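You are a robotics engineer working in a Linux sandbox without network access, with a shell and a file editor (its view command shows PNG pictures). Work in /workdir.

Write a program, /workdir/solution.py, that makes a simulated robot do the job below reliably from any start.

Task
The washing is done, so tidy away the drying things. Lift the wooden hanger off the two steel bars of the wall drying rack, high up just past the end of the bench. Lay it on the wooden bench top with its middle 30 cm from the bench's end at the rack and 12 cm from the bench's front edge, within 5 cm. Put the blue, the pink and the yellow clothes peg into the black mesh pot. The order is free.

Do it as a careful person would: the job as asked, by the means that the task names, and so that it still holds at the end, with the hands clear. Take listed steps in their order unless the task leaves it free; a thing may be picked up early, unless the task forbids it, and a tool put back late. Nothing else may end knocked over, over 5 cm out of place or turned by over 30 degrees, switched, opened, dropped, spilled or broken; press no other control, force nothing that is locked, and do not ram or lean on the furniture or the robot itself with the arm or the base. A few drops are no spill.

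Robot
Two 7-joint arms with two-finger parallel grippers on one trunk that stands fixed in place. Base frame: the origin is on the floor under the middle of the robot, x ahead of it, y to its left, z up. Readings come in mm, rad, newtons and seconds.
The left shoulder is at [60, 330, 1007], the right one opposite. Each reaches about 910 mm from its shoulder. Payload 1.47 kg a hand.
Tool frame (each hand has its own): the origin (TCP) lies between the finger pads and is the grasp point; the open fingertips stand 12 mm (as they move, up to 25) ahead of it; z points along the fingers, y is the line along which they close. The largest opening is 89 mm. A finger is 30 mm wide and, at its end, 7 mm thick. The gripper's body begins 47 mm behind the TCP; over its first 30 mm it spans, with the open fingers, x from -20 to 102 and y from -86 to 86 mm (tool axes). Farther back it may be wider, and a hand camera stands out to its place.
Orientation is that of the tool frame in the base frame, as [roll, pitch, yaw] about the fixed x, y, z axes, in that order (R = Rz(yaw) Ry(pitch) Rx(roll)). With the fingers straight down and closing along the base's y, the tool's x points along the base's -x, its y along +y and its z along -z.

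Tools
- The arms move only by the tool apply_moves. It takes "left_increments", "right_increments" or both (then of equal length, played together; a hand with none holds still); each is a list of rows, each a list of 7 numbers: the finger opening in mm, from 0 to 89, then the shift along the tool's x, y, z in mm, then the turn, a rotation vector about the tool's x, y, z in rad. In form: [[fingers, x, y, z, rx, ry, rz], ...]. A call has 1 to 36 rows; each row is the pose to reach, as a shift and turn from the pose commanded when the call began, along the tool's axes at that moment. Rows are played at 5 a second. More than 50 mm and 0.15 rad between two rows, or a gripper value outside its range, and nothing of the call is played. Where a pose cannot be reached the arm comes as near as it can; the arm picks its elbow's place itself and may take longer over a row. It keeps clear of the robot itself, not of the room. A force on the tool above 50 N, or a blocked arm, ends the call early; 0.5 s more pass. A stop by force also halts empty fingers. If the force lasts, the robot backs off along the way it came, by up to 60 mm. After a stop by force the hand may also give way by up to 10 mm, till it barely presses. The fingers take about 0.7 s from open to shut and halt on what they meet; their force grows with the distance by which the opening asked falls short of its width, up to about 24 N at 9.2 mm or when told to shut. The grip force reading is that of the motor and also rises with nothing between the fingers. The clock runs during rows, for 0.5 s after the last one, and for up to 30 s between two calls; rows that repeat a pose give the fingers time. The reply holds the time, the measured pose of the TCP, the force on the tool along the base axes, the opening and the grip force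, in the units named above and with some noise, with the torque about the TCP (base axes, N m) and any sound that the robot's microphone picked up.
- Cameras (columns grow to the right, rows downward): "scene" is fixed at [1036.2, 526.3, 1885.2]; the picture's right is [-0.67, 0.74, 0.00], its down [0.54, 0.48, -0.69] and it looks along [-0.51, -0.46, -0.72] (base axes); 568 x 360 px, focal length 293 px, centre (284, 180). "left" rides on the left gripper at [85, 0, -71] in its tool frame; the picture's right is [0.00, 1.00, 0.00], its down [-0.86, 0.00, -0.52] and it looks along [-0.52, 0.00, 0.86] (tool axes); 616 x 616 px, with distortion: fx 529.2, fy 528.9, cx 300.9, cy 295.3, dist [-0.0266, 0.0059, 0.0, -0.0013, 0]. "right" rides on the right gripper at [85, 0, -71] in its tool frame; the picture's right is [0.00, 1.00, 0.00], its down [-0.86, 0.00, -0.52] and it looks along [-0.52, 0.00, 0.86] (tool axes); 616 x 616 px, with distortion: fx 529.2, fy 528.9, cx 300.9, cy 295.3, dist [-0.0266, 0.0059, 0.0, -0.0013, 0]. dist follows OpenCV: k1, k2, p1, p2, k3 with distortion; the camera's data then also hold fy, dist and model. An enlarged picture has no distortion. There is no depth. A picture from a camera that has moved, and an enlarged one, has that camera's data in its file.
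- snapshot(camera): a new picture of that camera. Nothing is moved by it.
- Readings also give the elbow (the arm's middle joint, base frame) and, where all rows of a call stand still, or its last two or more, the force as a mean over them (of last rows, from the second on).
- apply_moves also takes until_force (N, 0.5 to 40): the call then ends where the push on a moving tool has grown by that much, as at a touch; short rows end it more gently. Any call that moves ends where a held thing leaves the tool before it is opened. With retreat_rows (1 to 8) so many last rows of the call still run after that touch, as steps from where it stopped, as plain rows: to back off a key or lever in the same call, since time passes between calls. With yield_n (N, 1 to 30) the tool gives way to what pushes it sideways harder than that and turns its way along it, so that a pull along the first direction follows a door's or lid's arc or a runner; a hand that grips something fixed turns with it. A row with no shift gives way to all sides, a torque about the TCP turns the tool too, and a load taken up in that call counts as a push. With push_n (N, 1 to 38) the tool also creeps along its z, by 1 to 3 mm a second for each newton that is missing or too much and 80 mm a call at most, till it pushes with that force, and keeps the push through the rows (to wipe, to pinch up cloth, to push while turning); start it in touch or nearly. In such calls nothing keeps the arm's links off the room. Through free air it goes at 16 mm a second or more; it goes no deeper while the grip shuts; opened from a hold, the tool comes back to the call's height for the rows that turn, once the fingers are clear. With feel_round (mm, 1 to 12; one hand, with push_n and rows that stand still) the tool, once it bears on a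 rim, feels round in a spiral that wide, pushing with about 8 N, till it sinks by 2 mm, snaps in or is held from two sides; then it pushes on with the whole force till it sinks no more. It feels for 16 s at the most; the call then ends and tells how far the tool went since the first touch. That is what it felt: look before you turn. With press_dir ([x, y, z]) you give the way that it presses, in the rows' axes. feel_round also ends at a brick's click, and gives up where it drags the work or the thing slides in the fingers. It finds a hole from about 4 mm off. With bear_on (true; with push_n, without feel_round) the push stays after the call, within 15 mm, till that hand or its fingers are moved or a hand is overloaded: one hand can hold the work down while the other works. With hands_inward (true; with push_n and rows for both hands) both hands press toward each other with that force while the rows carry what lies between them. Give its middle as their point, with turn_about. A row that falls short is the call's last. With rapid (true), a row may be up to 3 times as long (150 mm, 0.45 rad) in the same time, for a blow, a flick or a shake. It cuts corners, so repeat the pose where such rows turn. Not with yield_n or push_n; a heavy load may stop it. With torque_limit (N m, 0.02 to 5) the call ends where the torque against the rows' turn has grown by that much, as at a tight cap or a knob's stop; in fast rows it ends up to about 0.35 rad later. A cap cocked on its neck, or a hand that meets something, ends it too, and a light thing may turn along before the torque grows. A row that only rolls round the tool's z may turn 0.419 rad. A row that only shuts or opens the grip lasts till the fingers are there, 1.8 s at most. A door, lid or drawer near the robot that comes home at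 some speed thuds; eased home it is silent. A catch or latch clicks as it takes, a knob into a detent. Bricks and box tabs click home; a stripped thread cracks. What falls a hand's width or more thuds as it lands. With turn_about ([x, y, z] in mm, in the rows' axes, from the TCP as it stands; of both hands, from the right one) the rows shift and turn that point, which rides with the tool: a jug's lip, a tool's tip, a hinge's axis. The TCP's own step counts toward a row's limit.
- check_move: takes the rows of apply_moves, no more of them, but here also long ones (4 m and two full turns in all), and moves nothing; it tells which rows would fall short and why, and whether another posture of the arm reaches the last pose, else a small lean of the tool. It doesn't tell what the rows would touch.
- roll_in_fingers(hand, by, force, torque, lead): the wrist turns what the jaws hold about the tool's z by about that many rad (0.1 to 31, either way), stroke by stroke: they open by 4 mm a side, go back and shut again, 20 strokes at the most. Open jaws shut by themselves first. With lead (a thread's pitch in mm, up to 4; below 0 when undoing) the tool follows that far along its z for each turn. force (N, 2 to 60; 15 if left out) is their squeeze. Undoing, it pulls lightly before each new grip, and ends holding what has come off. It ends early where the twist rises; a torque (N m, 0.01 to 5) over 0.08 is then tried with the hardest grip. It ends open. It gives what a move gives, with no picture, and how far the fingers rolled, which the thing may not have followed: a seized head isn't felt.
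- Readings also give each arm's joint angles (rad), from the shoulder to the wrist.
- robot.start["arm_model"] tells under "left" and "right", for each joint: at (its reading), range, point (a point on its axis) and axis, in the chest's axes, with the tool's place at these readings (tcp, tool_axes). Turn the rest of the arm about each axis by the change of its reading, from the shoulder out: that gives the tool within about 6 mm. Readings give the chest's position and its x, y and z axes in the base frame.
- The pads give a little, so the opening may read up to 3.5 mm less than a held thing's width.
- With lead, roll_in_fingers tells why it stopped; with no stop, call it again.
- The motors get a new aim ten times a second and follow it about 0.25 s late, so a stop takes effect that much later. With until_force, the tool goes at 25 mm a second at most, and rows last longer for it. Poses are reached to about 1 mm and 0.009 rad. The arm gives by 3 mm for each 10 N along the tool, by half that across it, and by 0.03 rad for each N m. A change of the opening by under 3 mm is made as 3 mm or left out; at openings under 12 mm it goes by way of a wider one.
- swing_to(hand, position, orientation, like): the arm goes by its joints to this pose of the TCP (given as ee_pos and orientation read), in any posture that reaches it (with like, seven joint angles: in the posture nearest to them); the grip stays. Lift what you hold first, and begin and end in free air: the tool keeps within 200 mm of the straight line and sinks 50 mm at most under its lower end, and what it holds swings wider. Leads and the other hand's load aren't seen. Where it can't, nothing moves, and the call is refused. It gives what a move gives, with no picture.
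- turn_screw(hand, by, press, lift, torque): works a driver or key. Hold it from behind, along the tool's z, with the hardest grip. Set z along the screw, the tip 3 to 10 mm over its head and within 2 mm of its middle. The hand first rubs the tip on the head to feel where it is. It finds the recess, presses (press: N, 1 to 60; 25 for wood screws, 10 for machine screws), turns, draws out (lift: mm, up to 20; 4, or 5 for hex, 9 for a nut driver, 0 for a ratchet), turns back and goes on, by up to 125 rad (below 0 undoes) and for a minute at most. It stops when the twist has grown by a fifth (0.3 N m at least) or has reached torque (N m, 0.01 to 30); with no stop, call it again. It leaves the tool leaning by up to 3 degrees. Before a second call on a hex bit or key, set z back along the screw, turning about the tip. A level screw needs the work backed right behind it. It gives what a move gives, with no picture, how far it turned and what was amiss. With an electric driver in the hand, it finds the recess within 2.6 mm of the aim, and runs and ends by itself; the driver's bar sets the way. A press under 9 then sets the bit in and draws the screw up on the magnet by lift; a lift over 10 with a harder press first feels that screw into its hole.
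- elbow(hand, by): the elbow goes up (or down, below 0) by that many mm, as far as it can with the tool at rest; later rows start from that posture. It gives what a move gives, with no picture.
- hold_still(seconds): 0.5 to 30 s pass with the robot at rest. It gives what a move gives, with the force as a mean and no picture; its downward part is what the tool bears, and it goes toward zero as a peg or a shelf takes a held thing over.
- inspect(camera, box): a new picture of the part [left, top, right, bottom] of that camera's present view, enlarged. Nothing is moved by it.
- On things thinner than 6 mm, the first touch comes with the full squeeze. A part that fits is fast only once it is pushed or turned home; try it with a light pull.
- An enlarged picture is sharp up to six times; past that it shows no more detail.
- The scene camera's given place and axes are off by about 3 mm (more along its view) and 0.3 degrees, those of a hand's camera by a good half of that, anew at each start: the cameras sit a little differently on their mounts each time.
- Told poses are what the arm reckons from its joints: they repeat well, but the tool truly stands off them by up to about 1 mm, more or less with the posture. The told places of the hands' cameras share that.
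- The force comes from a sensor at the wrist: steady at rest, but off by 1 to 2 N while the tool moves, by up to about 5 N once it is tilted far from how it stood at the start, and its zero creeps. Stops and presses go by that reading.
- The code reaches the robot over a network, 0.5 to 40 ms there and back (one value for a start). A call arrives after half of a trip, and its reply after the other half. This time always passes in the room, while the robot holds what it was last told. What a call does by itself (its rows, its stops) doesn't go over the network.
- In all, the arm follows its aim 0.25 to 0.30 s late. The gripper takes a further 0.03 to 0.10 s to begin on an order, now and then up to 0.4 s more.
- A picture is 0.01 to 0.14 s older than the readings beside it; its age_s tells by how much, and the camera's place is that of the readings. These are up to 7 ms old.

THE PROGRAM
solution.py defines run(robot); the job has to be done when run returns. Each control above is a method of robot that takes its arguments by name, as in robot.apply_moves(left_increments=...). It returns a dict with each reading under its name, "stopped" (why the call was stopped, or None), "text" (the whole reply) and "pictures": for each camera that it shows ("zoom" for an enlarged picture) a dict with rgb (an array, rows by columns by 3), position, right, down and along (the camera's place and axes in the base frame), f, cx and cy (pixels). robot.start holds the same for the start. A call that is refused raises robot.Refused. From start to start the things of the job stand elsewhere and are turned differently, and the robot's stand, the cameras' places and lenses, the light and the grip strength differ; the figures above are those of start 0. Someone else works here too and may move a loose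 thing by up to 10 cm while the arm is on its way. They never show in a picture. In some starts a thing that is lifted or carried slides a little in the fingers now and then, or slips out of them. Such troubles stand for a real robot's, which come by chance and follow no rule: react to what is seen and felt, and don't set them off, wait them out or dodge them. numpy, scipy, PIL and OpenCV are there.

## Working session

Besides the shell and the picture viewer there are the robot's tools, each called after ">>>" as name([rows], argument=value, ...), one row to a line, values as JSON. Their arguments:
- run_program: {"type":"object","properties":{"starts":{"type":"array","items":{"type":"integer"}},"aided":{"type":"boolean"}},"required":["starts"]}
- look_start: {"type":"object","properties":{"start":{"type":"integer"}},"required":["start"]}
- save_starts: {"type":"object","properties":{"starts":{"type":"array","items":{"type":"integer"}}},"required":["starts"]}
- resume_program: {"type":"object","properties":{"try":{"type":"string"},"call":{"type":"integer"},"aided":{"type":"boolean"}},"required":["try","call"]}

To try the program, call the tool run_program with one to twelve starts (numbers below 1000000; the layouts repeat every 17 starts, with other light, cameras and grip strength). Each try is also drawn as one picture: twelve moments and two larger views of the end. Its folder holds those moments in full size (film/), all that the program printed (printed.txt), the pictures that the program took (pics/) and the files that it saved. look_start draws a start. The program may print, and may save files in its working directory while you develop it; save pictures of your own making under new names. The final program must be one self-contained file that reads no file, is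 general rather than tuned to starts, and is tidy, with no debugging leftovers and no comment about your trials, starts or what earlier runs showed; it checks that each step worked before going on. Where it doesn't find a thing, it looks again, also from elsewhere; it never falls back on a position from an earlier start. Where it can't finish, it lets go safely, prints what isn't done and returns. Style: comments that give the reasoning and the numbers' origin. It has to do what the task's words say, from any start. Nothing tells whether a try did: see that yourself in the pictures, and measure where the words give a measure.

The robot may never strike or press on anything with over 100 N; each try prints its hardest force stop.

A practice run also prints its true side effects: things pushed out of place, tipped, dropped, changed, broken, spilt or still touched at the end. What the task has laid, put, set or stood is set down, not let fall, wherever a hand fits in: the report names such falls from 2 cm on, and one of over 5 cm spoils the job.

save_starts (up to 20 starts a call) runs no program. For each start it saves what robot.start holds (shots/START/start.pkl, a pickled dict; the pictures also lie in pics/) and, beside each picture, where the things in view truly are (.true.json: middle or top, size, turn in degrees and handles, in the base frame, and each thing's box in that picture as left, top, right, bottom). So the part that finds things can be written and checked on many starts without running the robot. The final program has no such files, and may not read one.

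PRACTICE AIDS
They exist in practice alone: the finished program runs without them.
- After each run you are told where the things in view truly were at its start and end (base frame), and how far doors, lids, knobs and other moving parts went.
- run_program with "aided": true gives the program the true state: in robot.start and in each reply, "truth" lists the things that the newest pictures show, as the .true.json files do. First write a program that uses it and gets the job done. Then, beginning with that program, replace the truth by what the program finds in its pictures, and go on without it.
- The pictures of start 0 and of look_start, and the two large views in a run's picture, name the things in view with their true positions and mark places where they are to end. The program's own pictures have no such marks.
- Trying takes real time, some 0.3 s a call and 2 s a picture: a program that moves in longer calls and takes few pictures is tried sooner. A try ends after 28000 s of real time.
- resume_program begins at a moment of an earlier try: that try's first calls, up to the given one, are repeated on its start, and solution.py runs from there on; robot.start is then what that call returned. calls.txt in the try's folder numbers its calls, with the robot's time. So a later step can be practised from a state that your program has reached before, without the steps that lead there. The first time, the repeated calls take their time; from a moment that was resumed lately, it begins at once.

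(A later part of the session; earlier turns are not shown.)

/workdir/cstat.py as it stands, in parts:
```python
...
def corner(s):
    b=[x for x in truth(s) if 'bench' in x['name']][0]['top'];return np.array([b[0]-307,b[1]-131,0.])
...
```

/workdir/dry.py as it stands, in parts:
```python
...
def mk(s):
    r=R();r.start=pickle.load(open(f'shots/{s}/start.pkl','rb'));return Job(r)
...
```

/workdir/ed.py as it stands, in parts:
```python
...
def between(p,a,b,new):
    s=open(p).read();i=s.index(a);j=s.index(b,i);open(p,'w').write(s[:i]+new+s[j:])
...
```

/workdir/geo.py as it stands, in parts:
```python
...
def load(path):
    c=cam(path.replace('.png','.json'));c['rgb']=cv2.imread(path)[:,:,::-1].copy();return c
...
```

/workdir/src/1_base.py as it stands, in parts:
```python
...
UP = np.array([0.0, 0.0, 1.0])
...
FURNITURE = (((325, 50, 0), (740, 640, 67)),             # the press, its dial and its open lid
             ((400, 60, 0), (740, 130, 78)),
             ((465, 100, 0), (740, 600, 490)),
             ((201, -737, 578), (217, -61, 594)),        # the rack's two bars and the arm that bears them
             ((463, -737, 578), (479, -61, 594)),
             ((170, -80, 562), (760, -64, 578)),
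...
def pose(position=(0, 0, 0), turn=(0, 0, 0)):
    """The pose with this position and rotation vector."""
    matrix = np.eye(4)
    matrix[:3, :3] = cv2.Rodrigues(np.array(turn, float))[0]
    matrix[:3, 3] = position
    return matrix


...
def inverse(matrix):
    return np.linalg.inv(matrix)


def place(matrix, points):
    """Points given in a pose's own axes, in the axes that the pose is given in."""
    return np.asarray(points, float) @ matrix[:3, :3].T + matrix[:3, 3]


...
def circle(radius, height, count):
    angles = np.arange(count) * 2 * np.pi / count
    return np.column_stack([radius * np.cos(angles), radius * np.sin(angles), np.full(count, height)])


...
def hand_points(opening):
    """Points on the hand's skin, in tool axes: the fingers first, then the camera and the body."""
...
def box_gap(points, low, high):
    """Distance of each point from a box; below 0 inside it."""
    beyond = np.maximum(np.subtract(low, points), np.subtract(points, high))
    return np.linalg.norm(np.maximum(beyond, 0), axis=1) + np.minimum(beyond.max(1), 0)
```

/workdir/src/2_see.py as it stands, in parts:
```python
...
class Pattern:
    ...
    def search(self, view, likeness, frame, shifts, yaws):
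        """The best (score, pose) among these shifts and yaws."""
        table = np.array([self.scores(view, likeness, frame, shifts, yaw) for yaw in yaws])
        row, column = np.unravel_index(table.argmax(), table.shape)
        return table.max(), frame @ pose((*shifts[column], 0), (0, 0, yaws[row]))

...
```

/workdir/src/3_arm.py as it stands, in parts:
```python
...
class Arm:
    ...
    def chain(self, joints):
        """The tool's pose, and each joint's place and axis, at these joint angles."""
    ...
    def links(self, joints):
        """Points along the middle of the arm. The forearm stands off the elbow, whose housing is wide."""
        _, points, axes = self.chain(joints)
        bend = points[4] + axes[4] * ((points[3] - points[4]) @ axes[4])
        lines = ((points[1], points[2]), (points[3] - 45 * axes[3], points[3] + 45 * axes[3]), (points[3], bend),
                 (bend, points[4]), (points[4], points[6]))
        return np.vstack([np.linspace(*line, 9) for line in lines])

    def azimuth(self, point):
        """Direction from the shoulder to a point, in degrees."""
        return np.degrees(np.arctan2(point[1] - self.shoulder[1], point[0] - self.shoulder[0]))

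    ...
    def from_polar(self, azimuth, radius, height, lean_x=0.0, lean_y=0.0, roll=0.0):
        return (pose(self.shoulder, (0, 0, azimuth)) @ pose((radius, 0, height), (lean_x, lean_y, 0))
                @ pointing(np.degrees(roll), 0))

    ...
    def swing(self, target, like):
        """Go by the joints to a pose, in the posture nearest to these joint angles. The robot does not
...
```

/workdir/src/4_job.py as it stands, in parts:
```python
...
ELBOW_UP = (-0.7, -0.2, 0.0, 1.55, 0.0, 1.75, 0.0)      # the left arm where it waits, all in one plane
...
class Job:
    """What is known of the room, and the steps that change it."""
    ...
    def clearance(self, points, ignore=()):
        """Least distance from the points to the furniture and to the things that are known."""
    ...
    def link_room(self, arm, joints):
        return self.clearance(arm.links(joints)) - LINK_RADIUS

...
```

>>> resume_program(try="025_start7007", call=182)

```text
start 7007: the program ran to its end; ended at 365 s after 2 calls; force stops 1, the hardest at 50 N; side effects: spare hanger on the floor; spare hanger was dropped, not set down; picture: runs/028_start7007/film.png
truly, at the start (base frame, mm): clothes peg middle [613.0, 29.0, 855.0], turned 111.0 degrees; pen pot middle [781.0, 207.0, 899.0], turned -172.0 degrees; clothes peg middle [556.0, 200.0, 855.0], turned -45.0 degrees; clothes peg middle [511.0, -56.0, 855.0], turned -31.0 degrees; wooden hanger middle [397.0, -345.0, 1444.0], turned -45.0 degrees; folding bench right end top [576.0, 131.0, 850.0], turned -135.0 degrees; press heat dial middle [638.0, -239.0, 920.0], turned to 0.0 degrees (shut 0.0, open 210.0); press plug middle [822.0, -511.0, 1000.0], turned -135.0 degrees; press cord middle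 [795.0, -481.0, 883.0]
truly, at the end (base frame, mm): pen pot middle [782.0, 207.0, 899.0], turned -173.0 degrees; clothes peg middle [783.0, 217.0, 872.0], turned -26.0 degrees; clothes peg middle [778.0, 195.0, 874.0], turned -16.0 degrees; wooden hanger middle [272.0, -379.0, 6.0], turned -109.0 degrees; folding bench right end top [576.0, 131.0, 850.0], turned -135.0 degrees
truly, parts that move: press heat dial turns from 0 (shut) to 210 (open) degrees: 0 at the start, 0 to 0 on the way, 0 at the end; press head turns from 0 (shut) to 62 (open) degrees: 61.9 at the start, 61.9 to 61.9 on the way, 61.9 at the end
time_s: 364.6
left_ee_pos: [309.5, 642.9, 1198.5]
left_orientation: [3.136, -0.002, 0.897]
left_force: [0.1, -0.3, 0.2]
left_moment: [0.03, 0.0, 0.01]
left_opening: 32.4
left_grip_force: 0.0
left_joint angles: [0.939, -0.813, -0.949, 1.485, -0.737, 2.066, 0.66]
left_elbow: [-18.8, 509.9, 1230.8]
right_ee_pos: [288.1, -19.9, 1260.8]
right_orientation: [3.074, -0.394, 0.815]
right_force: [0.0, -0.2, 0.3]
right_moment: [0.0, 0.02, -0.01]
right_opening: 88.8
right_grip_force: 0.1
right_joint angles: [1.159, -0.469, -0.08, 1.759, -0.204, 1.485, 0.26]
right_elbow: [30.2, -409.9, 1292.0]
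the right forearm leant on something, up to 119 N
chest position: [0.1, 0.0, 1007.1]
chest axes: [[1.0, -0.0001, -0.0001], [0.0001, 1.0, -0.0001], [0.0001, 0.0001, 1.0]]
hardest press of base, trunk or arm so far: 50 N
stops so far: 1, the hardest at 50 N
stopped (right hand): the force on the tool passed its limit at 50 N (the readings are from after the stop); the commanded pose is now the measured one
```

>>> resume_program(try="025_start7007", call=181)

```text
start 7007: the program ran to its end; ended at 363 s after 2 calls; force stops 0; side effects: spare hanger tipped; spare hanger on the floor; spare hanger was dropped, not set down; picture: runs/029_start7007/film.png
truly, at the start (base frame, mm): clothes peg middle [613.0, 29.0, 855.0], turned 111.0 degrees; pen pot middle [781.0, 207.0, 899.0], turned -172.0 degrees; clothes peg middle [556.0, 200.0, 855.0], turned -45.0 degrees; clothes peg middle [511.0, -56.0, 855.0], turned -31.0 degrees; wooden hanger middle [397.0, -345.0, 1444.0], turned -45.0 degrees; folding bench right end top [576.0, 131.0, 850.0], turned -135.0 degrees; press heat dial middle [638.0, -239.0, 920.0], turned to 0.0 degrees (shut 0.0, open 210.0); press plug middle [822.0, -511.0, 1000.0], turned -135.0 degrees; press cord middle [795.0, -481.0, 883.0]
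truly, at the end (base frame, mm): pen pot middle [782.0, 207.0, 899.0], turned -173.0 degrees; clothes peg middle [783.0, 217.0, 872.0], turned -26.0 degrees; clothes peg middle [778.0, 195.0, 874.0], turned -16.0 degrees; wooden hanger middle [-112.0, -258.0, 32.0], turned 2.0 degrees; folding bench right end top [576.0, 131.0, 850.0], turned -135.0 degrees
truly, parts that move: press heat dial turns from 0 (shut) to 210 (open) degrees: 0 at the start, 0 to 0 on the way, 0 at the end; press head turns from 0 (shut) to 62 (open) degrees: 61.9 at the start, 61.9 to 61.9 on the way, 61.9 at the end
time_s: 363.1
left_ee_pos: [309.2, 643.0, 1198.4]
left_orientation: [3.136, 0.005, 0.899]
left_force: [0.1, -0.1, 0.1]
left_mean force: [0.06, -0.14, 0.14]
left_moment: [0.0, 0.0, 0.0]
left_opening: 32.4
left_grip_force: 0.1
left_joint angles: [0.946, -0.812, -0.956, 1.478, -0.735, 2.073, 0.661]
left_elbow: [-18.1, 511.0, 1231.1]
right_ee_pos: [222.2, 3.1, 1046.3]
right_orientation: [-3.141, 0.002, 1.12]
right_force: [0.1, -0.1, 0.3]
right_mean force: [-0.42, 0.01, 0.45]
right_moment: [0.01, 0.02, 0.0]
right_opening: 88.8
right_grip_force: 0.0
right_joint angles: [1.59, -0.403, -0.391, 2.175, -0.154, 1.346, 0.141]
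right_elbow: [81.0, -400.2, 1296.0]
right joints allow a turn about the tool's z of: [3.142, -4.014]
chest position: [0.0, -0.1, 1007.1]
chest axes: [[1.0, 0.0, 0.0], [0.0, 1.0, 0.0], [0.0, 0.0, 1.0]]
```

```bash
cd /workdir; cat dry.py | head -70; grep -h -B1 "SWING" runs/02[0-4]*/log.txt | grep " r n" | cut -c1-170 | sed 's/F\[[^]]*\]//' | head -70
```

```text
import sys,pickle,time,glob
exec(''.join(open(f).read() for f in sorted(glob.glob('src/*.py'))))
from cstat import truth,corner
np.set_printoptions(precision=2,suppress=True,linewidth=200)
class R:
    class Refused(Exception): pass
def play(self,path,touch=None):
    q=self.follow(path,self.joints)
    if q is None: raise Trouble('short')
    qs=np.array([self.joints]+q);self.jump=max(getattr(self,'jump',0),np.abs(np.diff(qs,axis=0)).max())
    self.joints=q[-1];self.tool=path[-1];self.opening=self.asked if self.asked else 24;return False
Arm.play=play
def mk(s):
    r=R();r.start=pickle.load(open(f'shots/{s}/start.pkl','rb'));return Job(r)
def reach(a): p=a.chain(a.joints)[1];return round(np.linalg.norm(p[4]-p[1]))
if __name__=='__main__':
 Arm.look=lambda s:None
 for s in map(int,sys.argv[1:]):
  j=mk(s);T=truth(s);t0=time.time();L,Rt=j.left,j.right;o=f'{s:2d}'
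  try:
    o+=f' views{len(j.sweep(SURVEY))}';j.bench=pose(corner(s)+850*UP,(0,0,-np.pi/4));j.park(Rt)
    j.pot=pose([t for t in T if t['name']=='pen pot'][0]['centre'][:2]+[850])
    j.pegs={c:Peg(pose(t['centre'][:2]+[850],(0,0,np.radians(t['yaw']))),PEG_FLAT) for c,t in zip(COLOURS,[t for t in T if t['name']=='clothes peg'])}
    for c in COLOURS:
        G=j.peg_grips();g=j.choose_grip(L,c,j.pegs[c].pose,G,HOVER);cost=[k for k,x in G if x is g][0];p=j.pegs.pop(c);t=p.pose@g.pose
        j.go(L,raised(t,HOVER));L.move(t);L.opening=24;L.asked=0;L.move(raised(t,HOVER))
        ol=PEG_FLAT.inside*(1.07,1.1,1);load=place(inverse(g.pose),np.vstack([ol,ol*(1,1,0)]))
        for lean in (0,10,20,30,40):
            tg,d=j.in_pot(load,lean)
            if j.reaches(L,raised(tg,d+70),tg,load=[load]):break
        else: o+=' POTFAIL'
        j.go(L,raised(tg,d+70),[load]);j.look_down(j.pot[:3,3],300);o+=f' [c{cost:.0f} l{lean} d{d}]'
    j.park(L);v=j.bench@pose(RACK_MIDDLE+(-150,-15,95))@pointing(13,60);j.go(Rt,j.in_lane(Rt.tool));Rt.tool=j.in_lane(v);Rt.joints=Rt.follow([Rt.tool]*3,np.array(ELBOW_BACK))[-1];j.go(Rt,v);o+=f' look r{reach(Rt)} {Rt.joints}'
    H=j.hanger=j.bench@pose((334.5,-153,594),(np.radians(-9.7),0,0));G=j.hanger_grips(47,(16,12));g=j.choose_grip(Rt,'hanger',H,G,40);cost=[k for k,x in G if x is g][0]
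    t=H@g.pose;Rt.asked=54;j.go(Rt,raised(t,40));o+=f' grip c{cost:.1f} r{reach(Rt)}';Rt.move(t);o+=f' room{j.clearance(Rt.links(Rt.joints))-55:.0f}';Rt.move(raised(t,40));j.hanger=None;held=inverse(g.pose)
    o+=f' load{j.room(Rt,Rt.tool,Rt.joints,[place(held,HANGER_POINTS)]):.0f}'
    lp=j.laying_pose(Rt,held);e=inverse(j.bench)@lp@held;o+=f' lay {e[:3,3].round()} {np.degrees(heading(e)):.0f}'
    j.go(Rt,raised(lp,HOVER),[place(held,HANGER_POINTS)]);Rt.move(lp);o+=f' q6 {Rt.joints[5]:.2f}';j.hanger=lp@held;Rt.asked=54;j.withdraw(Rt);j.park(Rt);o+=f' views{len(j.sweep(SURVEY+WIDER_SURVEY))}'
  except Trouble as e: o+=f' TROUBLE {e}'
  print(o,f'jump {L.jump:.2f} {getattr(Rt,"jump",0):.2f} t{time.time()-t0:.0f}')
      [70] t139.4 r n14 [ 233.5   -2.3 1045.9] op88.7  q[0.169, -0.534, 0.723, 2.173, 0.351, 1.391, -0.328] 
      [71] t141.4 SWING r n1 [149.5, -161.6, 1540.5] q[0.438, -0.665, 0.372, 1.054, -0.222, 1.761, 0.367] None
      [72] t143.2 r n14 [ 234.2   -4.8 1046.3] op88.9  q[0.175, -0.539, 0.714, 2.178, 0.346, 1.391, -0.325] 
      [73] t145.2 SWING r n1 [150.3, -162.9, 1540.1] q[0.45, -0.67, 0.365, 1.066, -0.227, 1.754, 0.367] None
      [88] t170.2 r n13 [ 239.1   -6.7 1045. ] op88.9  q[0.188, -0.517, 0.696, 2.175, 0.33, 1.388, -0.309] 
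      [89] t172.9 SWING r n1 [152.3, -163.5, 1539.1] q[0.456, -0.675, 0.354, 1.079, -0.216, 1.745, 0.358] None
      [70] t135.6 r n14 [ 235.    -3.8 1045.1] op88.8  q[0.176, -0.527, 0.714, 2.173, 0.342, 1.389, -0.318] 
      [71] t138.4 SWING r n1 [151.2, -159.9, 1539.3] q[0.457, -0.675, 0.361, 1.082, -0.22, 1.738, 0.36] None
      [70] t142.0 r n14 [ 235.1   -4.9 1043.6] op88.8  q[0.171, -0.527, 0.717, 2.175, 0.342, 1.393, -0.319] 
      [71] t144.8 SWING r n1 [151.3, -160.4, 1539.2] q[0.45, -0.672, 0.363, 1.075, -0.218, 1.745, 0.356] None
      [70] t135.6 r n12 [ 286.9  -38.2 1045.2] op89.0  q[-1.641, 0.433, 2.656, 2.183, -0.202, 1.346, 0.183] 
      [71] t139.1 SWING r n1 [199.1, -152.0, 1540.2] q[0.496, -0.639, 0.295, 1.152, -0.218, 1.628, 0.326] None
      [70] t137.2 r n14 [ 218.4    3.9 1046.4] op88.8  q[0.197, -0.546, 0.735, 2.171, 0.356, 1.396, -0.328] 
      [71] t139.4 SWING r n1 [161.3, -118.9, 1540.1] q[0.325, -0.567, 0.538, 0.969, -0.29, 1.777, 0.468] None
      [71] t144.5 r n14 [ 218.1    4.5 1044.5] op88.8  q[0.229, -0.518, 0.714, 2.168, 0.337, 1.395, -0.319] 
      [72] t147.0 SWING r n1 [158.0, -121.3, 1540.2] q[0.337, -0.583, 0.525, 0.984, -0.286, 1.768, 0.459] None
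      [94] t192.6 r n14 [ 217.5    4.4 1045. ] op0.0  q[0.572, -0.419, 0.461, 2.178, 0.185, 1.351, -0.169] 
      [95] t194.7 SWING r n1 [159.0, -121.5, 1540.3] q[0.339, -0.585, 0.522, 0.99, -0.284, 1.763, 0.459] None
      [109] t229.5 r n14 [ 216.8    4.7 1044.6] op0.0  q[0.766, -0.389, 0.305, 2.182, 0.115, 1.339, -0.105] 
      [110] t231.6 SWING r n1 [158.6, -121.4, 1539.8] q[0.311, -0.585, 0.522, 0.977, -0.26, 1.772, 0.452] None
      [124] t265.9 r n14 [ 219.     3.6 1044.8] op0.0  q[0.77, -0.391, 0.295, 2.183, 0.115, 1.335, -0.108] 
      [125] t268.0 SWING r n1 [158.7, -120.9, 1540.3] q[0.309, -0.585, 0.524, 0.976, -0.262, 1.77, 0.449] None
      [139] t302.1 r n14 [ 218.1    6.3 1043.3] op0.0  q[0.789, -0.38, 0.286, 2.182, 0.11, 1.332, -0.101] 
      [140] t304.2 SWING r n1 [158.8, -120.8, 1540.7] q[0.316, -0.583, 0.522, 0.977, -0.264, 1.768, 0.45] None
      [154] t338.3 r n14 [ 218.7    7.1 1045. ] op0.0  q[0.784, -0.382, 0.288, 2.18, 0.112, 1.328, -0.105] 
      [155] t340.3 SWING r n1 [158.2, -121.1, 1540.3] q[0.312, -0.583, 0.522, 0.974, -0.258, 1.772, 0.45] None
      [71] t143.5 r n14 [ 208.9    8.4 1045. ] op88.9  q[0.215, -0.546, 0.738, 2.173, 0.367, 1.4, -0.34] 
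      [72] t145.7 SWING r n1 [172.1, -77.3, 1540.2] q[0.094, -0.49, 0.738, 0.845, -0.281, 1.791, 0.513] None
      [70] t142.1 r n14 [ 217.5    3.9 1044.3] op88.9  q[0.199, -0.539, 0.735, 2.173, 0.356, 1.398, -0.333] 
      [71] t144.3 SWING r n1 [158.5, -120.8, 1539.8] q[0.468, -0.529, 0.564, 0.963, -0.429, 1.81, 0.534] None
      [72] t142.3 r n14 [ 205.5    9.6 1045.1] op88.9  q[0.248, -0.531, 0.728, 2.169, 0.346, 1.398, -0.323] 
      [73] t144.9 SWING r n1 [168.5, -76.9, 1540.7] q[0.065, -0.494, 0.757, 0.827, -0.279, 1.805, 0.518] None
      [70] t137.5 r n14 [ 218.6    3.5 1044.1] op88.9  q[0.197, -0.541, 0.733, 2.175, 0.356, 1.396, -0.339] 
      [71] t140.0 SWING r n1 [161.3, -117.0, 1540.2] q[0.478, -0.504, 0.586, 0.948, -0.463, 1.819, 0.55] None
      [70] t145.8 r n14 [ 218.4    3.9 1046.4] op88.9  q[0.199, -0.543, 0.731, 2.171, 0.356, 1.398, -0.333] 
      [71] t147.9 SWING r n1 [161.9, -117.3, 1540.2] q[0.328, -0.569, 0.539, 0.974, -0.293, 1.768, 0.476] None
      [73] t148.8 r n14 [ 235.3   -4.2 1045.8] op88.8  q[0.168, -0.534, 0.717, 2.175, 0.347, 1.391, -0.325] 
      [74] t151.6 SWING r n1 [150.3, -162.4, 1539.7] q[0.459, -0.674, 0.361, 1.075, -0.223, 1.747, 0.358] None
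      [14] t197.0 r n14 [ 218.8    4.2 1043.6] op88.8  q[0.571, -0.424, 0.461, 2.187, 0.185, 1.339, -0.175] 
      [15] t199.9 SWING r n1 [159.6, -120.6, 1539.8] q[0.335, -0.585, 0.522, 0.99, -0.283, 1.763, 0.461] None
      [37] t249.1 r n14 [ 218.4    5.2 1044.8] op88.8  q[0.696, -0.4, 0.36, 2.183, 0.143, 1.335, -0.134] 
      [38] t252.0 SWING r n1 [159.3, -120.9, 1540.0] q[0.333, -0.578, 0.524, 0.979, -0.278, 1.77, 0.456] None
      [14] t196.5 r n14 [ 218.6    5.8 1046.2] op88.8  q[0.572, -0.421, 0.459, 2.176, 0.185, 1.346, -0.176] 
      [15] t198.6 SWING r n1 [159.2, -120.7, 1540.2] q[0.332, -0.578, 0.525, 0.977, -0.279, 1.772, 0.463] None
      [70] t141.0 r n12 [ 286.   -35.8 1045.6] op88.7  q[-1.655, 0.419, 2.669, 2.175, -0.185, 1.349, 0.178] 
      [71] t144.6 SWING r n1 [195.0, -153.4, 1540.4] q[0.49, -0.639, 0.302, 1.14, -0.222, 1.644, 0.333] None
      [70] t142.8 r n14 [ 208.1    9.1 1045.2] op88.7  q[0.215, -0.546, 0.744, 2.171, 0.363, 1.4, -0.335] 
      [71] t145.2 SWING r n1 [171.3, -74.5, 1540.4] q[-0.021, -0.525, 0.714, 0.829, -0.155, 1.787, 0.464] None
      [93] t192.8 r n14 [ 207.7    8.1 1045.9] op88.7  q[0.572, -0.438, 0.48, 2.187, 0.202, 1.346, -0.19] 
      [94] t195.2 SWING r n1 [171.1, -75.0, 1539.7] q[-0.017, -0.541, 0.698, 0.852, -0.148, 1.775, 0.461] None
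      [71] t140.7 r n14 [ 220.     3.1 1045.1] op88.7  q[0.222, -0.524, 0.71, 2.171, 0.346, 1.396, -0.328] 
      [72] t143.1 SWING r n1 [161.3, -120.6, 1540.1] q[0.326, -0.583, 0.525, 0.99, -0.283, 1.763, 0.463] None
      [70] t145.1 r n14 [ 218.     3.5 1045.1] op88.8  q[0.199, -0.541, 0.73, 2.173, 0.358, 1.4, -0.335] 
      [71] t147.3 SWING r n1 [161.3, -117.8, 1540.6] q[0.323, -0.564, 0.543, 0.965, -0.291, 1.775, 0.468] None
      [71] t145.0 r n14 [ 205.5    9.8 1045. ] op88.7  q[0.225, -0.541, 0.74, 2.169, 0.363, 1.401, -0.335] 
      [72] t147.4 SWING r n1 [168.8, -76.6, 1540.2] q[0.059, -0.508, 0.735, 0.843, -0.25, 1.792, 0.503] None
      [73] t147.2 r n14 [ 235.1   -6.3 1047.3] op88.9  q[0.164, -0.539, 0.716, 2.173, 0.349, 1.4, -0.326] 
      [74] t149.3 SWING r n1 [150.4, -163.9, 1540.3] q[0.452, -0.677, 0.354, 1.075, -0.215, 1.745, 0.358] None
      [80] t159.1 r n14 [ 218.1    3.9 1043.7] op88.8  q[0.206, -0.534, 0.73, 2.175, 0.354, 1.395, -0.33] 
      [81] t161.3 SWING r n1 [161.4, -117.7, 1540.9] q[0.33, -0.572, 0.532, 0.979, -0.286, 1.763, 0.464] None
      [70] t138.6 r n13 [ 237.1   -6.1 1045.5] op88.8  q[0.164, -0.527, 0.717, 2.169, 0.342, 1.398, -0.321] 
      [71] t141.4 SWING r n1 [153.7, -159.1, 1539.2] q[0.454, -0.67, 0.363, 1.08, -0.222, 1.738, 0.361] None
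```

```bash
cd /workdir && cat > tsw.py <<'E'
from dry import *
import re
def room(j,a,b,n=25):
    R=j.right;out=[]
    for q in np.linspace(a,b,n):
        t=R.chain(q)[0]
        out.append((j.link_room(R,q),j.clearance(place(t,hand_points(89))),t[2,3]))
    return np.min(out,0).round()
def job(s):
    j=mk(0);j.bench=pose(corner(s)+850*UP,(0,0,-np.pi/4))@pose((5,0,0));return j
LOW=np.array([0.2,-0.54,0.73,2.17,0.35,1.39,-0.33])
if __name__=='__main__':
  print('7007',room(job(3),np.array([1.59,-0.403,-0.391,2.175,-0.154,1.346,0.141]),np.array([0.31,-0.585,0.52,0.977,-0.26,1.77,0.45])),
      'at stop',job(3).link_room(job(3).right,np.array([1.159,-0.469,-0.08,1.759,-0.204,1.485,0.26])))
  seen=set()
  for f in sorted(glob.glob('runs/02[014]*/log.txt')):
    s=int(f.split('start')[1].split('/')[0])%17;j=job(s);last=None
    for l in open(f):
        m=re.search(r' r n\d+ .*q(\[[^]]*\])',l)
        if not m: continue
        q=np.array(eval(m[1]))
        if 'SWING' in l:
            key=(tuple(corner(s).round()),tuple((last*3).round()),tuple((q*5).round()))
            if key not in seen: seen.add(key);print(s,corner(s).round(),last[:3],q[:3],room(j,last,q))
        last=q
E
python3 tsw.py
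```

```text
7007 [  23.   49. 1047.] at stop 42.904286065195336
14 [234. -36.   0.] [ 0.17 -0.53  0.72] [ 0.44 -0.67  0.37] [ 153.  121. 1046.]
16 [269. -71.   0.] [-1.64  0.43  2.66] [ 0.5  -0.64  0.29] [  52.  150. 1027.]
3 [269.   0.   0.] [ 0.2  -0.55  0.73] [ 0.33 -0.57  0.54] [ 151.  141. 1047.]
4 [269.   0.   0.] [ 0.57 -0.42  0.46] [ 0.34 -0.58  0.52] [ 116.  117. 1045.]
4 [269.   0.   0.] [ 0.77 -0.39  0.3 ] [ 0.31 -0.58  0.52] [ 102.  103. 1045.]
5 [305.  35.   0.] [ 0.21 -0.55  0.74] [ 0.09 -0.49  0.74] [ 160.  155. 1045.]
10 [269.   0.   0.] [ 0.2  -0.54  0.73] [ 0.47 -0.53  0.56] [ 137.  151. 1044.]
16 [269. -71.   0.] [-1.66  0.42  2.67] [ 0.49 -0.64  0.3 ] [  55.  151. 1029.]
1 [305.  35.   0.] [ 0.21 -0.55  0.74] [-0.02 -0.53  0.71] [ 165.  146. 1045.]
1 [305.  35.   0.] [ 0.57 -0.44  0.48] [-0.02 -0.54  0.7 ] [ 119.  120. 1046.]
5 [305.  35.   0.] [ 0.23 -0.54  0.74] [ 0.06 -0.51  0.73] [ 163.  155. 1045.]
7 [234. -36.   0.] [ 0.16 -0.54  0.72] [ 0.45 -0.68  0.35] [ 153.  118. 1047.]
```

```bash
cd /workdir && cat > t4.py <<'E'
from tsw import *
import json
j=job(3);R=j.right
a,b=np.array([1.59,-0.403,-0.391,2.175,-0.154,1.346,0.141]),np.array([0.31,-0.585,0.52,0.977,-0.26,1.77,0.45])
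for s in np.arange(0,1.01,.1):
    q=a+s*(b-a);L=R.links(q);loc=place(inverse(j.bench),L)
    G=np.array([box_gap(loc,*bx) for bx in FURNITURE]);k,i=np.unravel_index(G.argmin(),G.shape)
    print(f'{s:.1f}',round(G.min()-55),'box',k,'line',i//9,i%9,loc[i].round(),'wrist',place(inverse(j.bench),R.chain(q)[1][4]).round())
f=sorted(glob.glob('runs/028_start7007/pics/*scene.png'))[-1];p=json.load(open(f[:-4]+'.json'));p=p.get('camera',p) if isinstance(p.get('camera'),dict) else p
im=cv2.imread(f);K=5;im=cv2.resize(im,None,fx=K,fy=K,interpolation=cv2.INTER_CUBIC)
def pr(P):
    l=(np.atleast_2d(P)-p['position'])@np.column_stack([p['right'],p['down'],p['along']]);return ((l[:,:2]/l[:,2:]*p['f']+(p['cx'],p['cy']))*K+K/2).astype(int)
for u in pr(R.links(np.array([1.159,-0.469,-0.08,1.759,-0.204,1.485,0.26]))): cv2.circle(im,tuple(u),3,(0,0,255),-1)
for lo,hi in FURNITURE[3:6]:
    lo,hi=np.array(lo,float),np.array(hi,float);m=(lo+hi)/2;ax=np.argmax(hi-lo);e=np.eye(3)[ax]*(hi-lo)[ax]/2
    for u in pr(place(j.bench,np.linspace(m-e,m+e,15))): cv2.circle(im,tuple(u),3,(0,255,0),-1)
cv2.imwrite('pics/m.png',im[0:800,400:1900])
E
python3 t4.py
```

```text
0.0 23 box 3 line 2 8 [ 148. -395.  520.] wrist [ -5. -98. 444.]
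0.1 24 box 3 line 2 8 [ 145. -420.  522.] wrist [   9. -107.  495.]
0.2 29 box 3 line 2 8 [ 139. -445.  521.] wrist [  21. -124.  544.]
0.3 38 box 3 line 2 8 [ 129. -468.  519.] wrist [  29. -149.  590.]
0.4 52 box 3 line 2 8 [ 115. -490.  514.] wrist [  31. -180.  632.]
0.5 67 box 3 line 3 1 [  90. -472.  528.] wrist [  27. -215.  669.]
0.6 85 box 3 line 3 1 [  71. -491.  526.] wrist [  16. -253.  700.]
0.7 105 box 3 line 3 2 [  43. -476.  550.] wrist [  -1. -292.  724.]
0.8 126 box 3 line 1 0 [  84. -482.  441.] wrist [ -26. -330.  741.]
0.9 139 box 3 line 1 0 [  64. -483.  440.] wrist [ -56. -365.  752.]
1.0 155 box 3 line 1 0 [  44. -481.  439.] wrist [ -90. -396.  755.]
```

View /workdir/pics/m.png

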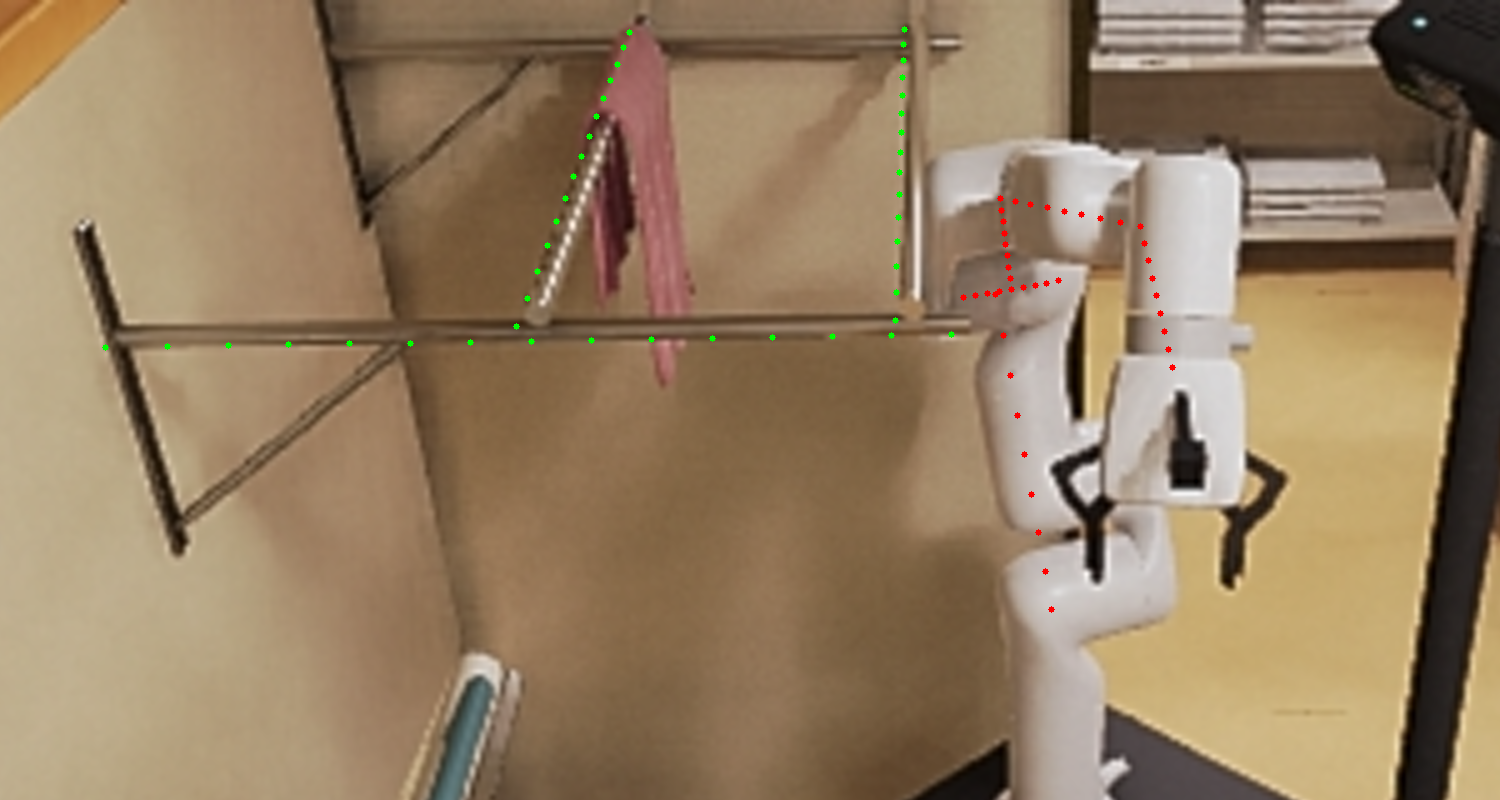

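```bash
cd /workdir && cat ed.py && cat > t5.py <<'E'
from tsw import *
j=job(3);R=j.right
q=np.array([1.159,-0.469,-0.08,1.759,-0.204,1.485,0.26]);_,P,A=R.chain(q)
print('axis4 in bench',(inverse(j.bench)[:3,:3]@A[3]).round(2),'axis5',(inverse(j.bench)[:3,:3]@A[4]).round(2))
print(place(inverse(j.bench),P).round())
L=j.left;_,P,A=L.chain(np.array(ELBOW_UP));print(A[3].round(2),P.round(),A[4].round(2))
_,P,A=R.chain(np.array(ELBOW_UP));print(A[3].round(2),P.round(),A[4].round(2))
E
python3 t5.py
```

```text
def sub(p,old,new):
    s=open(p).read();assert s.count(old)==1,(p,old,s.count(old));open(p,'w').write(s.replace(old,new))
def between(p,a,b,new):
    s=open(p).read();i=s.index(a);j=s.index(b,i);open(p,'w').write(s[:i]+new+s[j:])
B,E,A,J='src/1_base.py','src/2_see.py','src/3_arm.py','src/4_job.py'
axis4 in bench [-0.95 -0.3   0.04] axis5 [-0.28  0.92  0.28]
[[  81. -381.  157.]
 [  81. -381.  157.]
 [ 129. -505.  418.]
 [ 116. -460.  442.]
 [  30. -164.  611.]
 [  30. -164.  611.]
 [  14.  -59.  549.]]
[-0.64  0.76 -0.  ] [[  60.  330. 1007.]
 [  60.  330. 1007.]
 [  15.  292. 1294.]
 [  55.  326. 1305.]
 [ 297.  530. 1455.]
 [ 297.  530. 1455.]
 [ 359.  581. 1362.]] [-0.75 -0.63 -0.22]
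[0.64 0.76 0.  ] [[  60. -330. 1007.]
 [  60. -330. 1007.]
 [  15. -293. 1294.]
 [  55. -326. 1305.]
 [ 297. -530. 1455.]
 [ 297. -530. 1455.]
 [ 359. -582. 1362.]] [ 0.75 -0.63  0.22]
```

```bash
cd /workdir && python3 - <<'E'
from ed import *
between(A,'    def links(self, joints):','    def azimuth(self','''    def links(self, joints):
        """Points along the middle of the arm. The elbow is wide, and the forearm leaves it by a housing
        that stands out to the right, 105 mm from the arm's middle in pictures."""
        _, points, axes = self.chain(joints)
        shoulder, upper, elbow, wrist, flange = points[[1, 2, 3, 4, 6]]
        bend, aside = wrist + axes[4] * ((elbow - wrist) @ axes[4]), 50 * axes[3]
        lines = ((shoulder, upper), (elbow + aside, elbow - aside), (elbow - aside, bend - aside),
                 (bend - aside, (bend + wrist) / 2), (bend, wrist), (wrist, flange))
        return np.vstack([np.linspace(*line, 9) for line in lines])

''')
E
python3 t4.py; python3 tsw.py; cat > tlk.py <<'E'
"""model link room at all recorded postures"""
from tsw import *
W=[]
for f in sorted(glob.glob('runs/02[0134]*/log.txt')+glob.glob('runs/01[56]*/log.txt')):
    s=int(f.split('start')[1].split('/')[0])%17;j=job(s)
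    for l in open(f):
        m=re.search(r' ([rl]) n\d+ .*q(\[[^]]*\])',l)
        if m: W.append((round(j.link_room(j.right if m[1]=='r' else j.left,np.array(eval(m[2])))),f[5:-8],l.strip()[:50],m[2]))
for side in ' r n',' l n':
    for w in sorted(w for w in W if side in w[2])[:60:5]: print(w)
E
python3 tlk.py
```

```text
0.0 11 box 3 line 2 8 [ 193. -374.  513.] wrist [ -5. -98. 444.]
0.1 8 box 3 line 2 8 [ 191. -400.  516.] wrist [   9. -107.  495.]
0.2 8 box 3 line 2 8 [ 186. -427.  517.] wrist [  21. -124.  544.]
0.3 12 box 3 line 2 8 [ 176. -453.  516.] wrist [  29. -149.  590.]
0.4 19 box 3 line 2 8 [ 163. -477.  514.] wrist [  31. -180.  632.]
0.5 32 box 3 line 2 8 [ 147. -498.  510.] wrist [  27. -215.  669.]
0.6 48 box 3 line 3 1 [ 118. -501.  516.] wrist [  16. -253.  700.]
0.7 68 box 3 line 3 1 [  97. -517.  512.] wrist [  -1. -292.  724.]
0.8 91 box 3 line 3 1 [  74. -529.  505.] wrist [ -26. -330.  741.]
0.9 115 box 3 line 2 8 [  61. -548.  482.] wrist [ -56. -365.  752.]
1.0 139 box 3 line 2 8 [  37. -550.  473.] wrist [ -90. -396.  755.]
7007 [   8.   49. 1047.] at stop 14.395647133080047
14 [234. -36.   0.] [ 0.17 -0.53  0.72] [ 0.44 -0.67  0.37] [ 133.  121. 1046.]
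16 [269. -71.   0.] [-1.64  0.43  2.66] [ 0.5  -0.64  0.29] [  27.  150. 1027.]
3 [269.   0.   0.] [ 0.2  -0.55  0.73] [ 0.33 -0.57  0.54] [ 133.  141. 1047.]
4 [269.   0.   0.] [ 0.57 -0.42  0.46] [ 0.34 -0.58  0.52] [  83.  117. 1045.]
4 [269.   0.   0.] [ 0.77 -0.39  0.3 ] [ 0.31 -0.58  0.52] [  59.  103. 1045.]
5 [305.  35.   0.] [ 0.21 -0.55  0.74] [ 0.09 -0.49  0.74] [ 145.  155. 1045.]
10 [269.   0.   0.] [ 0.2  -0.54  0.73] [ 0.47 -0.53  0.56] [ 108.  151. 1044.]
16 [269. -71.   0.] [-1.66  0.42  2.67] [ 0.49 -0.64  0.3 ] [  27.  151. 1029.]
1 [305.  35.   0.] [ 0.21 -0.55  0.74] [-0.02 -0.53  0.71] [ 151.  146. 1045.]
1 [305.  35.   0.] [ 0.57 -0.44  0.48] [-0.02 -0.54  0.7 ] [  87.  120. 1046.]
5 [305.  35.   0.] [ 0.23 -0.54  0.74] [ 0.06 -0.51  0.73] [ 148.  155. 1045.]
7 [234. -36.   0.] [ 0.16 -0.54  0.72] [ 0.45 -0.68  0.35] [ 132.  118. 1047.]
(18, '020_start5011', '[85] t171.6 r n3 [ 499.5   21.2 1010.3] op29.6 F[-', '[1.644, -0.087, -1.063, 2.232, 1.271, 0.506, -1.733]')
(20, '020_start5004', '[84] t168.3 r n20 [ 497.8   21.6 1009.7] op29.3 F[', '[1.511, -0.07, -0.937, 2.229, 1.255, 0.534, -1.717]')
(23, '020_start5007', '[85] t165.2 r n4 [ 489.6   25.9 1010.5] op29.6 F[-', '[1.986, -0.295, -1.241, 2.29, 1.501, 0.162, -1.976]')
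(25, '015_start2002', '[101] t201.0 r n3 [ 497.8   23.9 1011. ] op29.7 F[', '[0.927, -0.04, -0.342, 2.199, 1.056, 0.539, -1.499]')
(26, '015_start2002', '[105] t211.9 r n5 [ 498.3   23.4 1010. ] op45.3 F[', '[0.878, -0.037, -0.297, 2.199, 1.059, 0.543, -1.503]')
(26, '016_start3015', '[84] t168.9 r n20 [ 499.7   26.2 1011.4] op29.3 F[', '[0.925, -0.031, -0.34, 2.192, 1.068, 0.539, -1.504]')
(28, '020_start5014', '[70] t135.6 r n12 [ 286.9  -38.2 1045.2] op89.0 F[', '[-1.641, 0.433, 2.656, 2.183, -0.202, 1.346, 0.183]')
(29, '024_start6008', '[88] t176.5 r n3 [ 481.3   31.4 1011.8] op29.6 F[-', '[1.22, -0.11, -0.45, 2.325, 1.166, 0.152, -1.382]')
(31, '015_start2008', '[91] t184.5 r n21 [ 536.4   60.4 1011.5] op29.5 F[', '[0.646, 0.126, -0.052, 2.009, 1.042, 0.557, -1.454]')
(32, '016_start3012', '[91] t177.3 r n17 [ 429.  -329.3 1045.4] op45.1 F[', '[0.541, -0.424, -0.442, 2.187, -0.185, 1.342, 0.175]')
(33, '024_start6009', '[92] t186.2 r n21 [ 530.2   58.7 1010.9] op29.7 F[', '[0.806, 0.106, -0.218, 2.049, 1.204, 0.555, -1.599]')
(34, '016_start3000', '[90] t183.4 r n18 [ 430.1 -330.2 1045. ] op45.1 F[', '[0.401, -0.393, -0.335, 2.18, -0.127, 1.339, 0.119]')
(86, '015_start2008', '[65] t130.7 l n5 [722.7 154.5 880.9] op19.4 F[1.4,', '[0.487, 0.538, -0.298, 1.913, -0.522, -0.01, 0.745]')
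(87, '016_start3011', '[55] t112.9 l n3 [720.2 150.6 880.9] op43.5 F[-0.7', '[0.515, 0.536, -0.321, 1.922, -0.506, -0.021, 0.74]')
(88, '016_start3011', '[56] t114.8 l n5 [720.4 150.4 881.2] op19.2 F[-0.4', '[0.508, 0.534, -0.311, 1.918, -0.504, -0.007, 0.733]')
(89, '021_start5008', '[37] t77.1 l n5 [603.7 220.9 880.8] op19.1 F[0.2, ', '[-0.117, 0.225, 0.194, 2.183, 1.173, 0.572, -1.908]')
(101, '021_start5003', '[55] t112.8 l n3 [783.5 234.9 895.7] op77.3 F[0.8,', '[-0.103, 0.639, 0.281, 1.667, 0.588, 0.202, -0.963]')
(103, '016_start3002', '[35] t74.9 l n3 [605.6 218.9 895.5] op44.0 F[-0.1,', '[-0.089, 0.204, 0.155, 2.164, 1.117, 0.616, -1.843]')
(107, '016_start3012', '[38] t76.5 l n5 [512.3 -54.6 876.9] op23.9 F[0.2, ', '[0.759, 0.499, -0.07, 1.63, 0.045, 1.012, 0.131]')
(109, '021_start5018', '[36] t75.3 l n3 [509.1 -54.6 877.1] op44.0 F[0.3, ', '[0.796, 0.492, -0.11, 1.644, 0.07, 1.009, 0.124]')
(117, '024_start6004', '[36] t75.0 l n3 [511.4 -56.7 892.4] op43.5 F[-0.1,', '[0.796, 0.487, -0.106, 1.604, 0.058, 1.056, 0.131]')
(118, '024_start6008', '[17] t41.8 l n3 [570.1  23.9 876.5] op44.5 F[0.1, ', '[0.607, 0.504, -0.082, 1.625, 0.049, 1.014, -0.407]')
(120, '015_start2005', '[28] t57.8 l n5 [574.  -77.8 880.3] op23.5 F[0.0, ', '[1.154, 0.644, -0.628, 1.595, 0.578, 0.831, -0.579]')
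(120, '020_start4009', '[55] t109.9 l n3 [701.6 140.2 880.2] op44.4 F[-0.3', '[-0.01, 0.749, 0.337, 1.29, 0.012, 1.063, -1.292]')
```

View /workdir/pics/m.png

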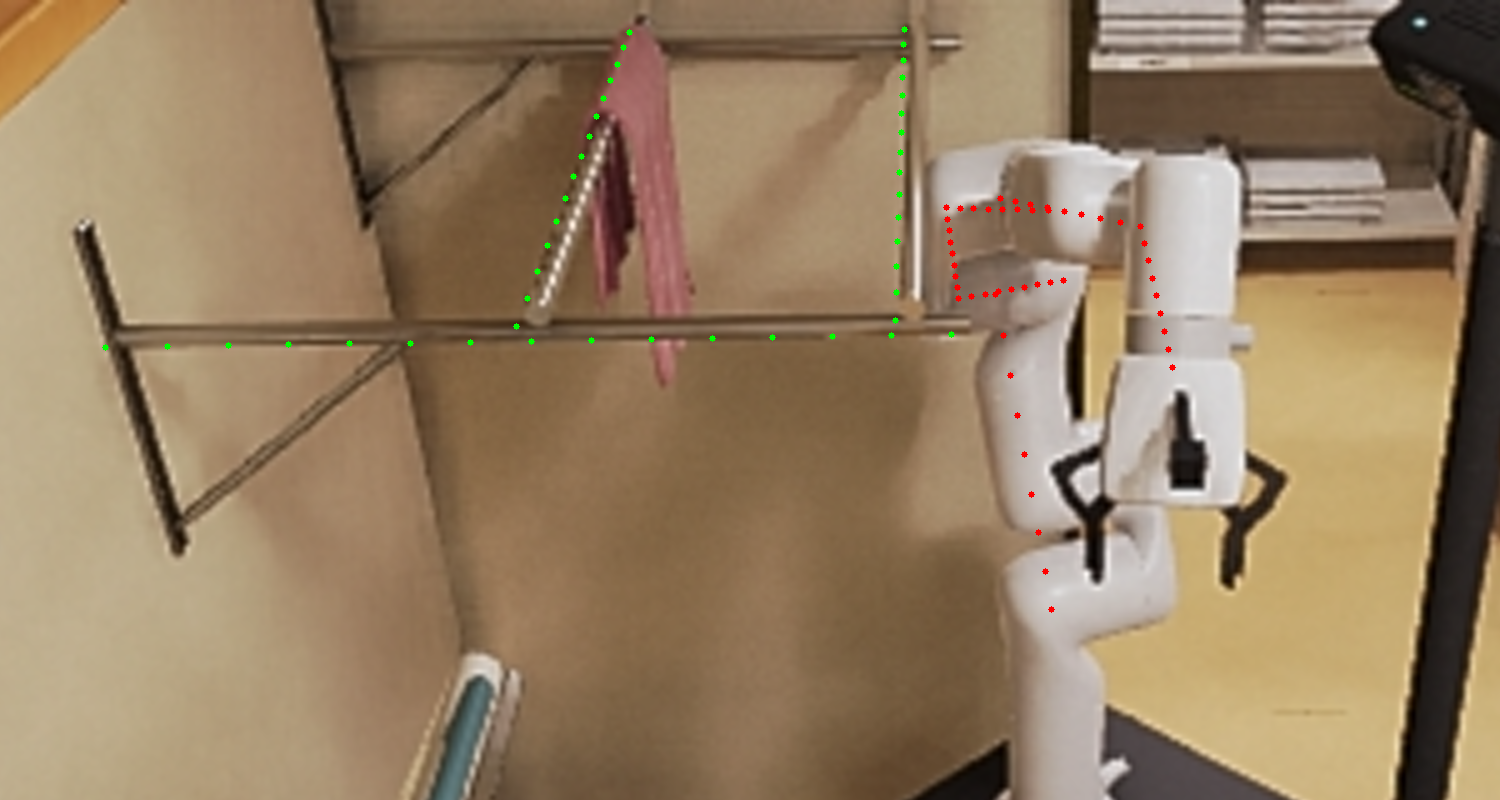

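```bash
cd /workdir && cat > exp6.py <<'E'


def run(robot):
    import json
    job=Job(robot);R,L=job.right,job.left;c=robot.start['pictures'].get('scene') or robot.snapshot(camera='scene')['pictures']['scene'];out=[]
    def shot(arm,tag):
        P=arm.chain(arm.joints)[1];m=(P[3]*2+P[4])/3
        l=(m-c['position'])@np.column_stack([c['right'],c['down'],c['along']]);u=l[:2]/l[2]*c['f']+(c['cx'],c['cy'])
        box=[int(max(0,u[0]-50)),int(max(0,u[1]-45))];box+=[box[0]+100,box[1]+90]
        p=robot.inspect(camera='scene',box=box)['pictures']['zoom']
        cv2.imwrite(f'z_{tag}.png',p['rgb'][...,::-1]);out.append(dict(tag=tag,side=arm.side,q=arm.joints.tolist(),cam={k:np.array(v).tolist() for k,v in p.items() if k!='rgb'}))
    shot(R,'r')
    for i,(az,like) in enumerate([(0.9,ELBOW_UP),(1.6,(0,-0.2,0,1.55,0,1.75,0)),(0.3,(-1.2,-0.2,0,1.55,0,1.75,0))]):
        L.swing(L.from_polar(az,400,1200),like);shot(L,f'l{i}')
    json.dump(out,open('z.json','w'))
E
cat src/1_base.py src/2_see.py src/3_arm.py src/4_job.py exp6.py > solution.py; python3 -c "import solution"
```

```text
(no output)
```

>>> resume_program(try="020_start5011", call=85)

```text
start 5011: the program ran to its end; ended at 177 s after 8 calls; force stops 0; side effects: spare hanger is still touched; picture: runs/030_start5011/film.png
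truly, at the start (base frame, mm): clothes peg middle [445.0, 49.0, 855.0], turned -87.0 degrees; pen pot middle [684.0, 337.0, 899.0], turned 58.0 degrees; clothes peg middle [542.0, 35.0, 855.0], turned -8.0 degrees; clothes peg middle [657.0, 189.0, 855.0], turned -4.0 degrees; wooden hanger middle [361.0, -381.0, 1444.0], turned -45.0 degrees; folding bench right end top [541.0, 95.0, 850.0], turned -135.0 degrees; press heat dial middle [602.0, -274.0, 920.0], turned to 0.0 degrees (shut 0.0, open 210.0); press plug middle [786.0, -546.0, 1000.0], turned -135.0 degrees; press cord middle [759.0, -516.0, 883.0]
truly, at the end (base frame, mm): clothes peg middle [677.0, 339.0, 859.0], turned 39.0 degrees; pen pot middle [684.0, 337.0, 899.0], turned 58.0 degrees; clothes peg middle [686.0, 334.0, 871.0], turned -31.0 degrees; clothes peg middle [684.0, 327.0, 881.0], turned 18.0 degrees; wooden hanger middle [538.0, 85.0, 996.0], turned 45.0 degrees; folding bench right end top [541.0, 95.0, 850.0], turned -135.0 degrees; brushes drawer middle [530.0, 18.0, 695.0], slid to 0.0 (shut 0.0, open 336.0); press heat dial middle [602.0, -274.0, 920.0], turned to 0.0 degrees (shut 0.0, open 210.0); linen press middle [841.0, -177.0, 915.0], turned -135.0 degrees; press head middle [867.0, -202.0, 1138.0], turned to 61.9 degrees (shut 0.0, open 62.0)
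truly, parts that move: press heat dial turns from 0 (shut) to 210 (open) degrees: 0 at the start, 0 to 0 on the way, 0 at the end; brushes drawer slides from 0 (shut) to 336 (open) mm: 0 at the start, 0 to 0 on the way, 0 at the end; softener drawer slides from 0 (shut) to 336 (open) mm: 0 at the start, 0 to 0 on the way, 0 at the end; press head turns from 0 (shut) to 62 (open) degrees: 61.9 at the start, 61.9 to 61.9 on the way, 61.9 at the end
```

```bash
cd /workdir && cat > t6.py <<'E'
from tsw import *
import json,sys
j=job(13);Z=json.load(open('runs/030_start5011/z.json'));ims=[]
for z in Z:
    arm=getattr(j,z['side']);p=z['cam'];im=cv2.imread(f"runs/030_start5011/z_{z['tag']}.png")
    def pr(P):
        l=(np.atleast_2d(P)-p['position'])@np.column_stack([p['right'],p['down'],p['along']]);return (l[:,:2]/l[:,2:]*p['f']+(p['cx'],p['cy'])),p['f']/l[:,2]
    m=np.zeros(im.shape[:2],np.uint8);U,K=pr(arm.links(np.array(z['q'])))
    for u,k in zip(U,K): cv2.circle(m,tuple(u.round().astype(int)),int(k*55),1,-1);cv2.circle(im,tuple(u.round().astype(int)),2,(0,0,255),-1)
    cv2.drawContours(im,cv2.findContours(m,cv2.RETR_LIST,cv2.CHAIN_APPROX_NONE)[0],-1,(0,0,255),1)
    for lo,hi in FURNITURE[3:6]:
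        lo,hi=np.array(lo,float),np.array(hi,float);c=(lo+hi)/2;ax=np.argmax(hi-lo);e=np.eye(3)[ax]*(hi-lo)[ax]/2
        for u in pr(place(j.bench@pose((-5,0,0)),np.linspace(c-e,c+e,15)))[0]: cv2.circle(im,tuple(u.astype(int)),2,(0,255,0),-1)
    print(z['tag'],z['q'],im.shape,'px/mm',K.mean().round(2),round(j.link_room(arm,np.array(z['q']))));ims.append(im)
cv2.imwrite('pics/m.png',np.vstack([np.hstack(ims[:2]),np.hstack(ims[2:])]))
E
python3 t6.py
```

```text
r [1.644, -0.087, -1.063, 2.232, 1.271, 0.506, -1.733] (360, 568, 3) px/mm 0.99 18
l0 [-0.752, -0.173, -0.124, 1.546, -0.021, 1.763, 0.017] (360, 568, 3) px/mm 1.3 362
l1 [-0.74, -0.234, -0.7, 1.543, -0.154, 1.778, 0.145] (360, 568, 3) px/mm 1.24 362
l2 [-0.808, -0.183, 0.426, 1.538, 0.079, 1.775, -0.072] (360, 568, 3) px/mm 1.29 362
```

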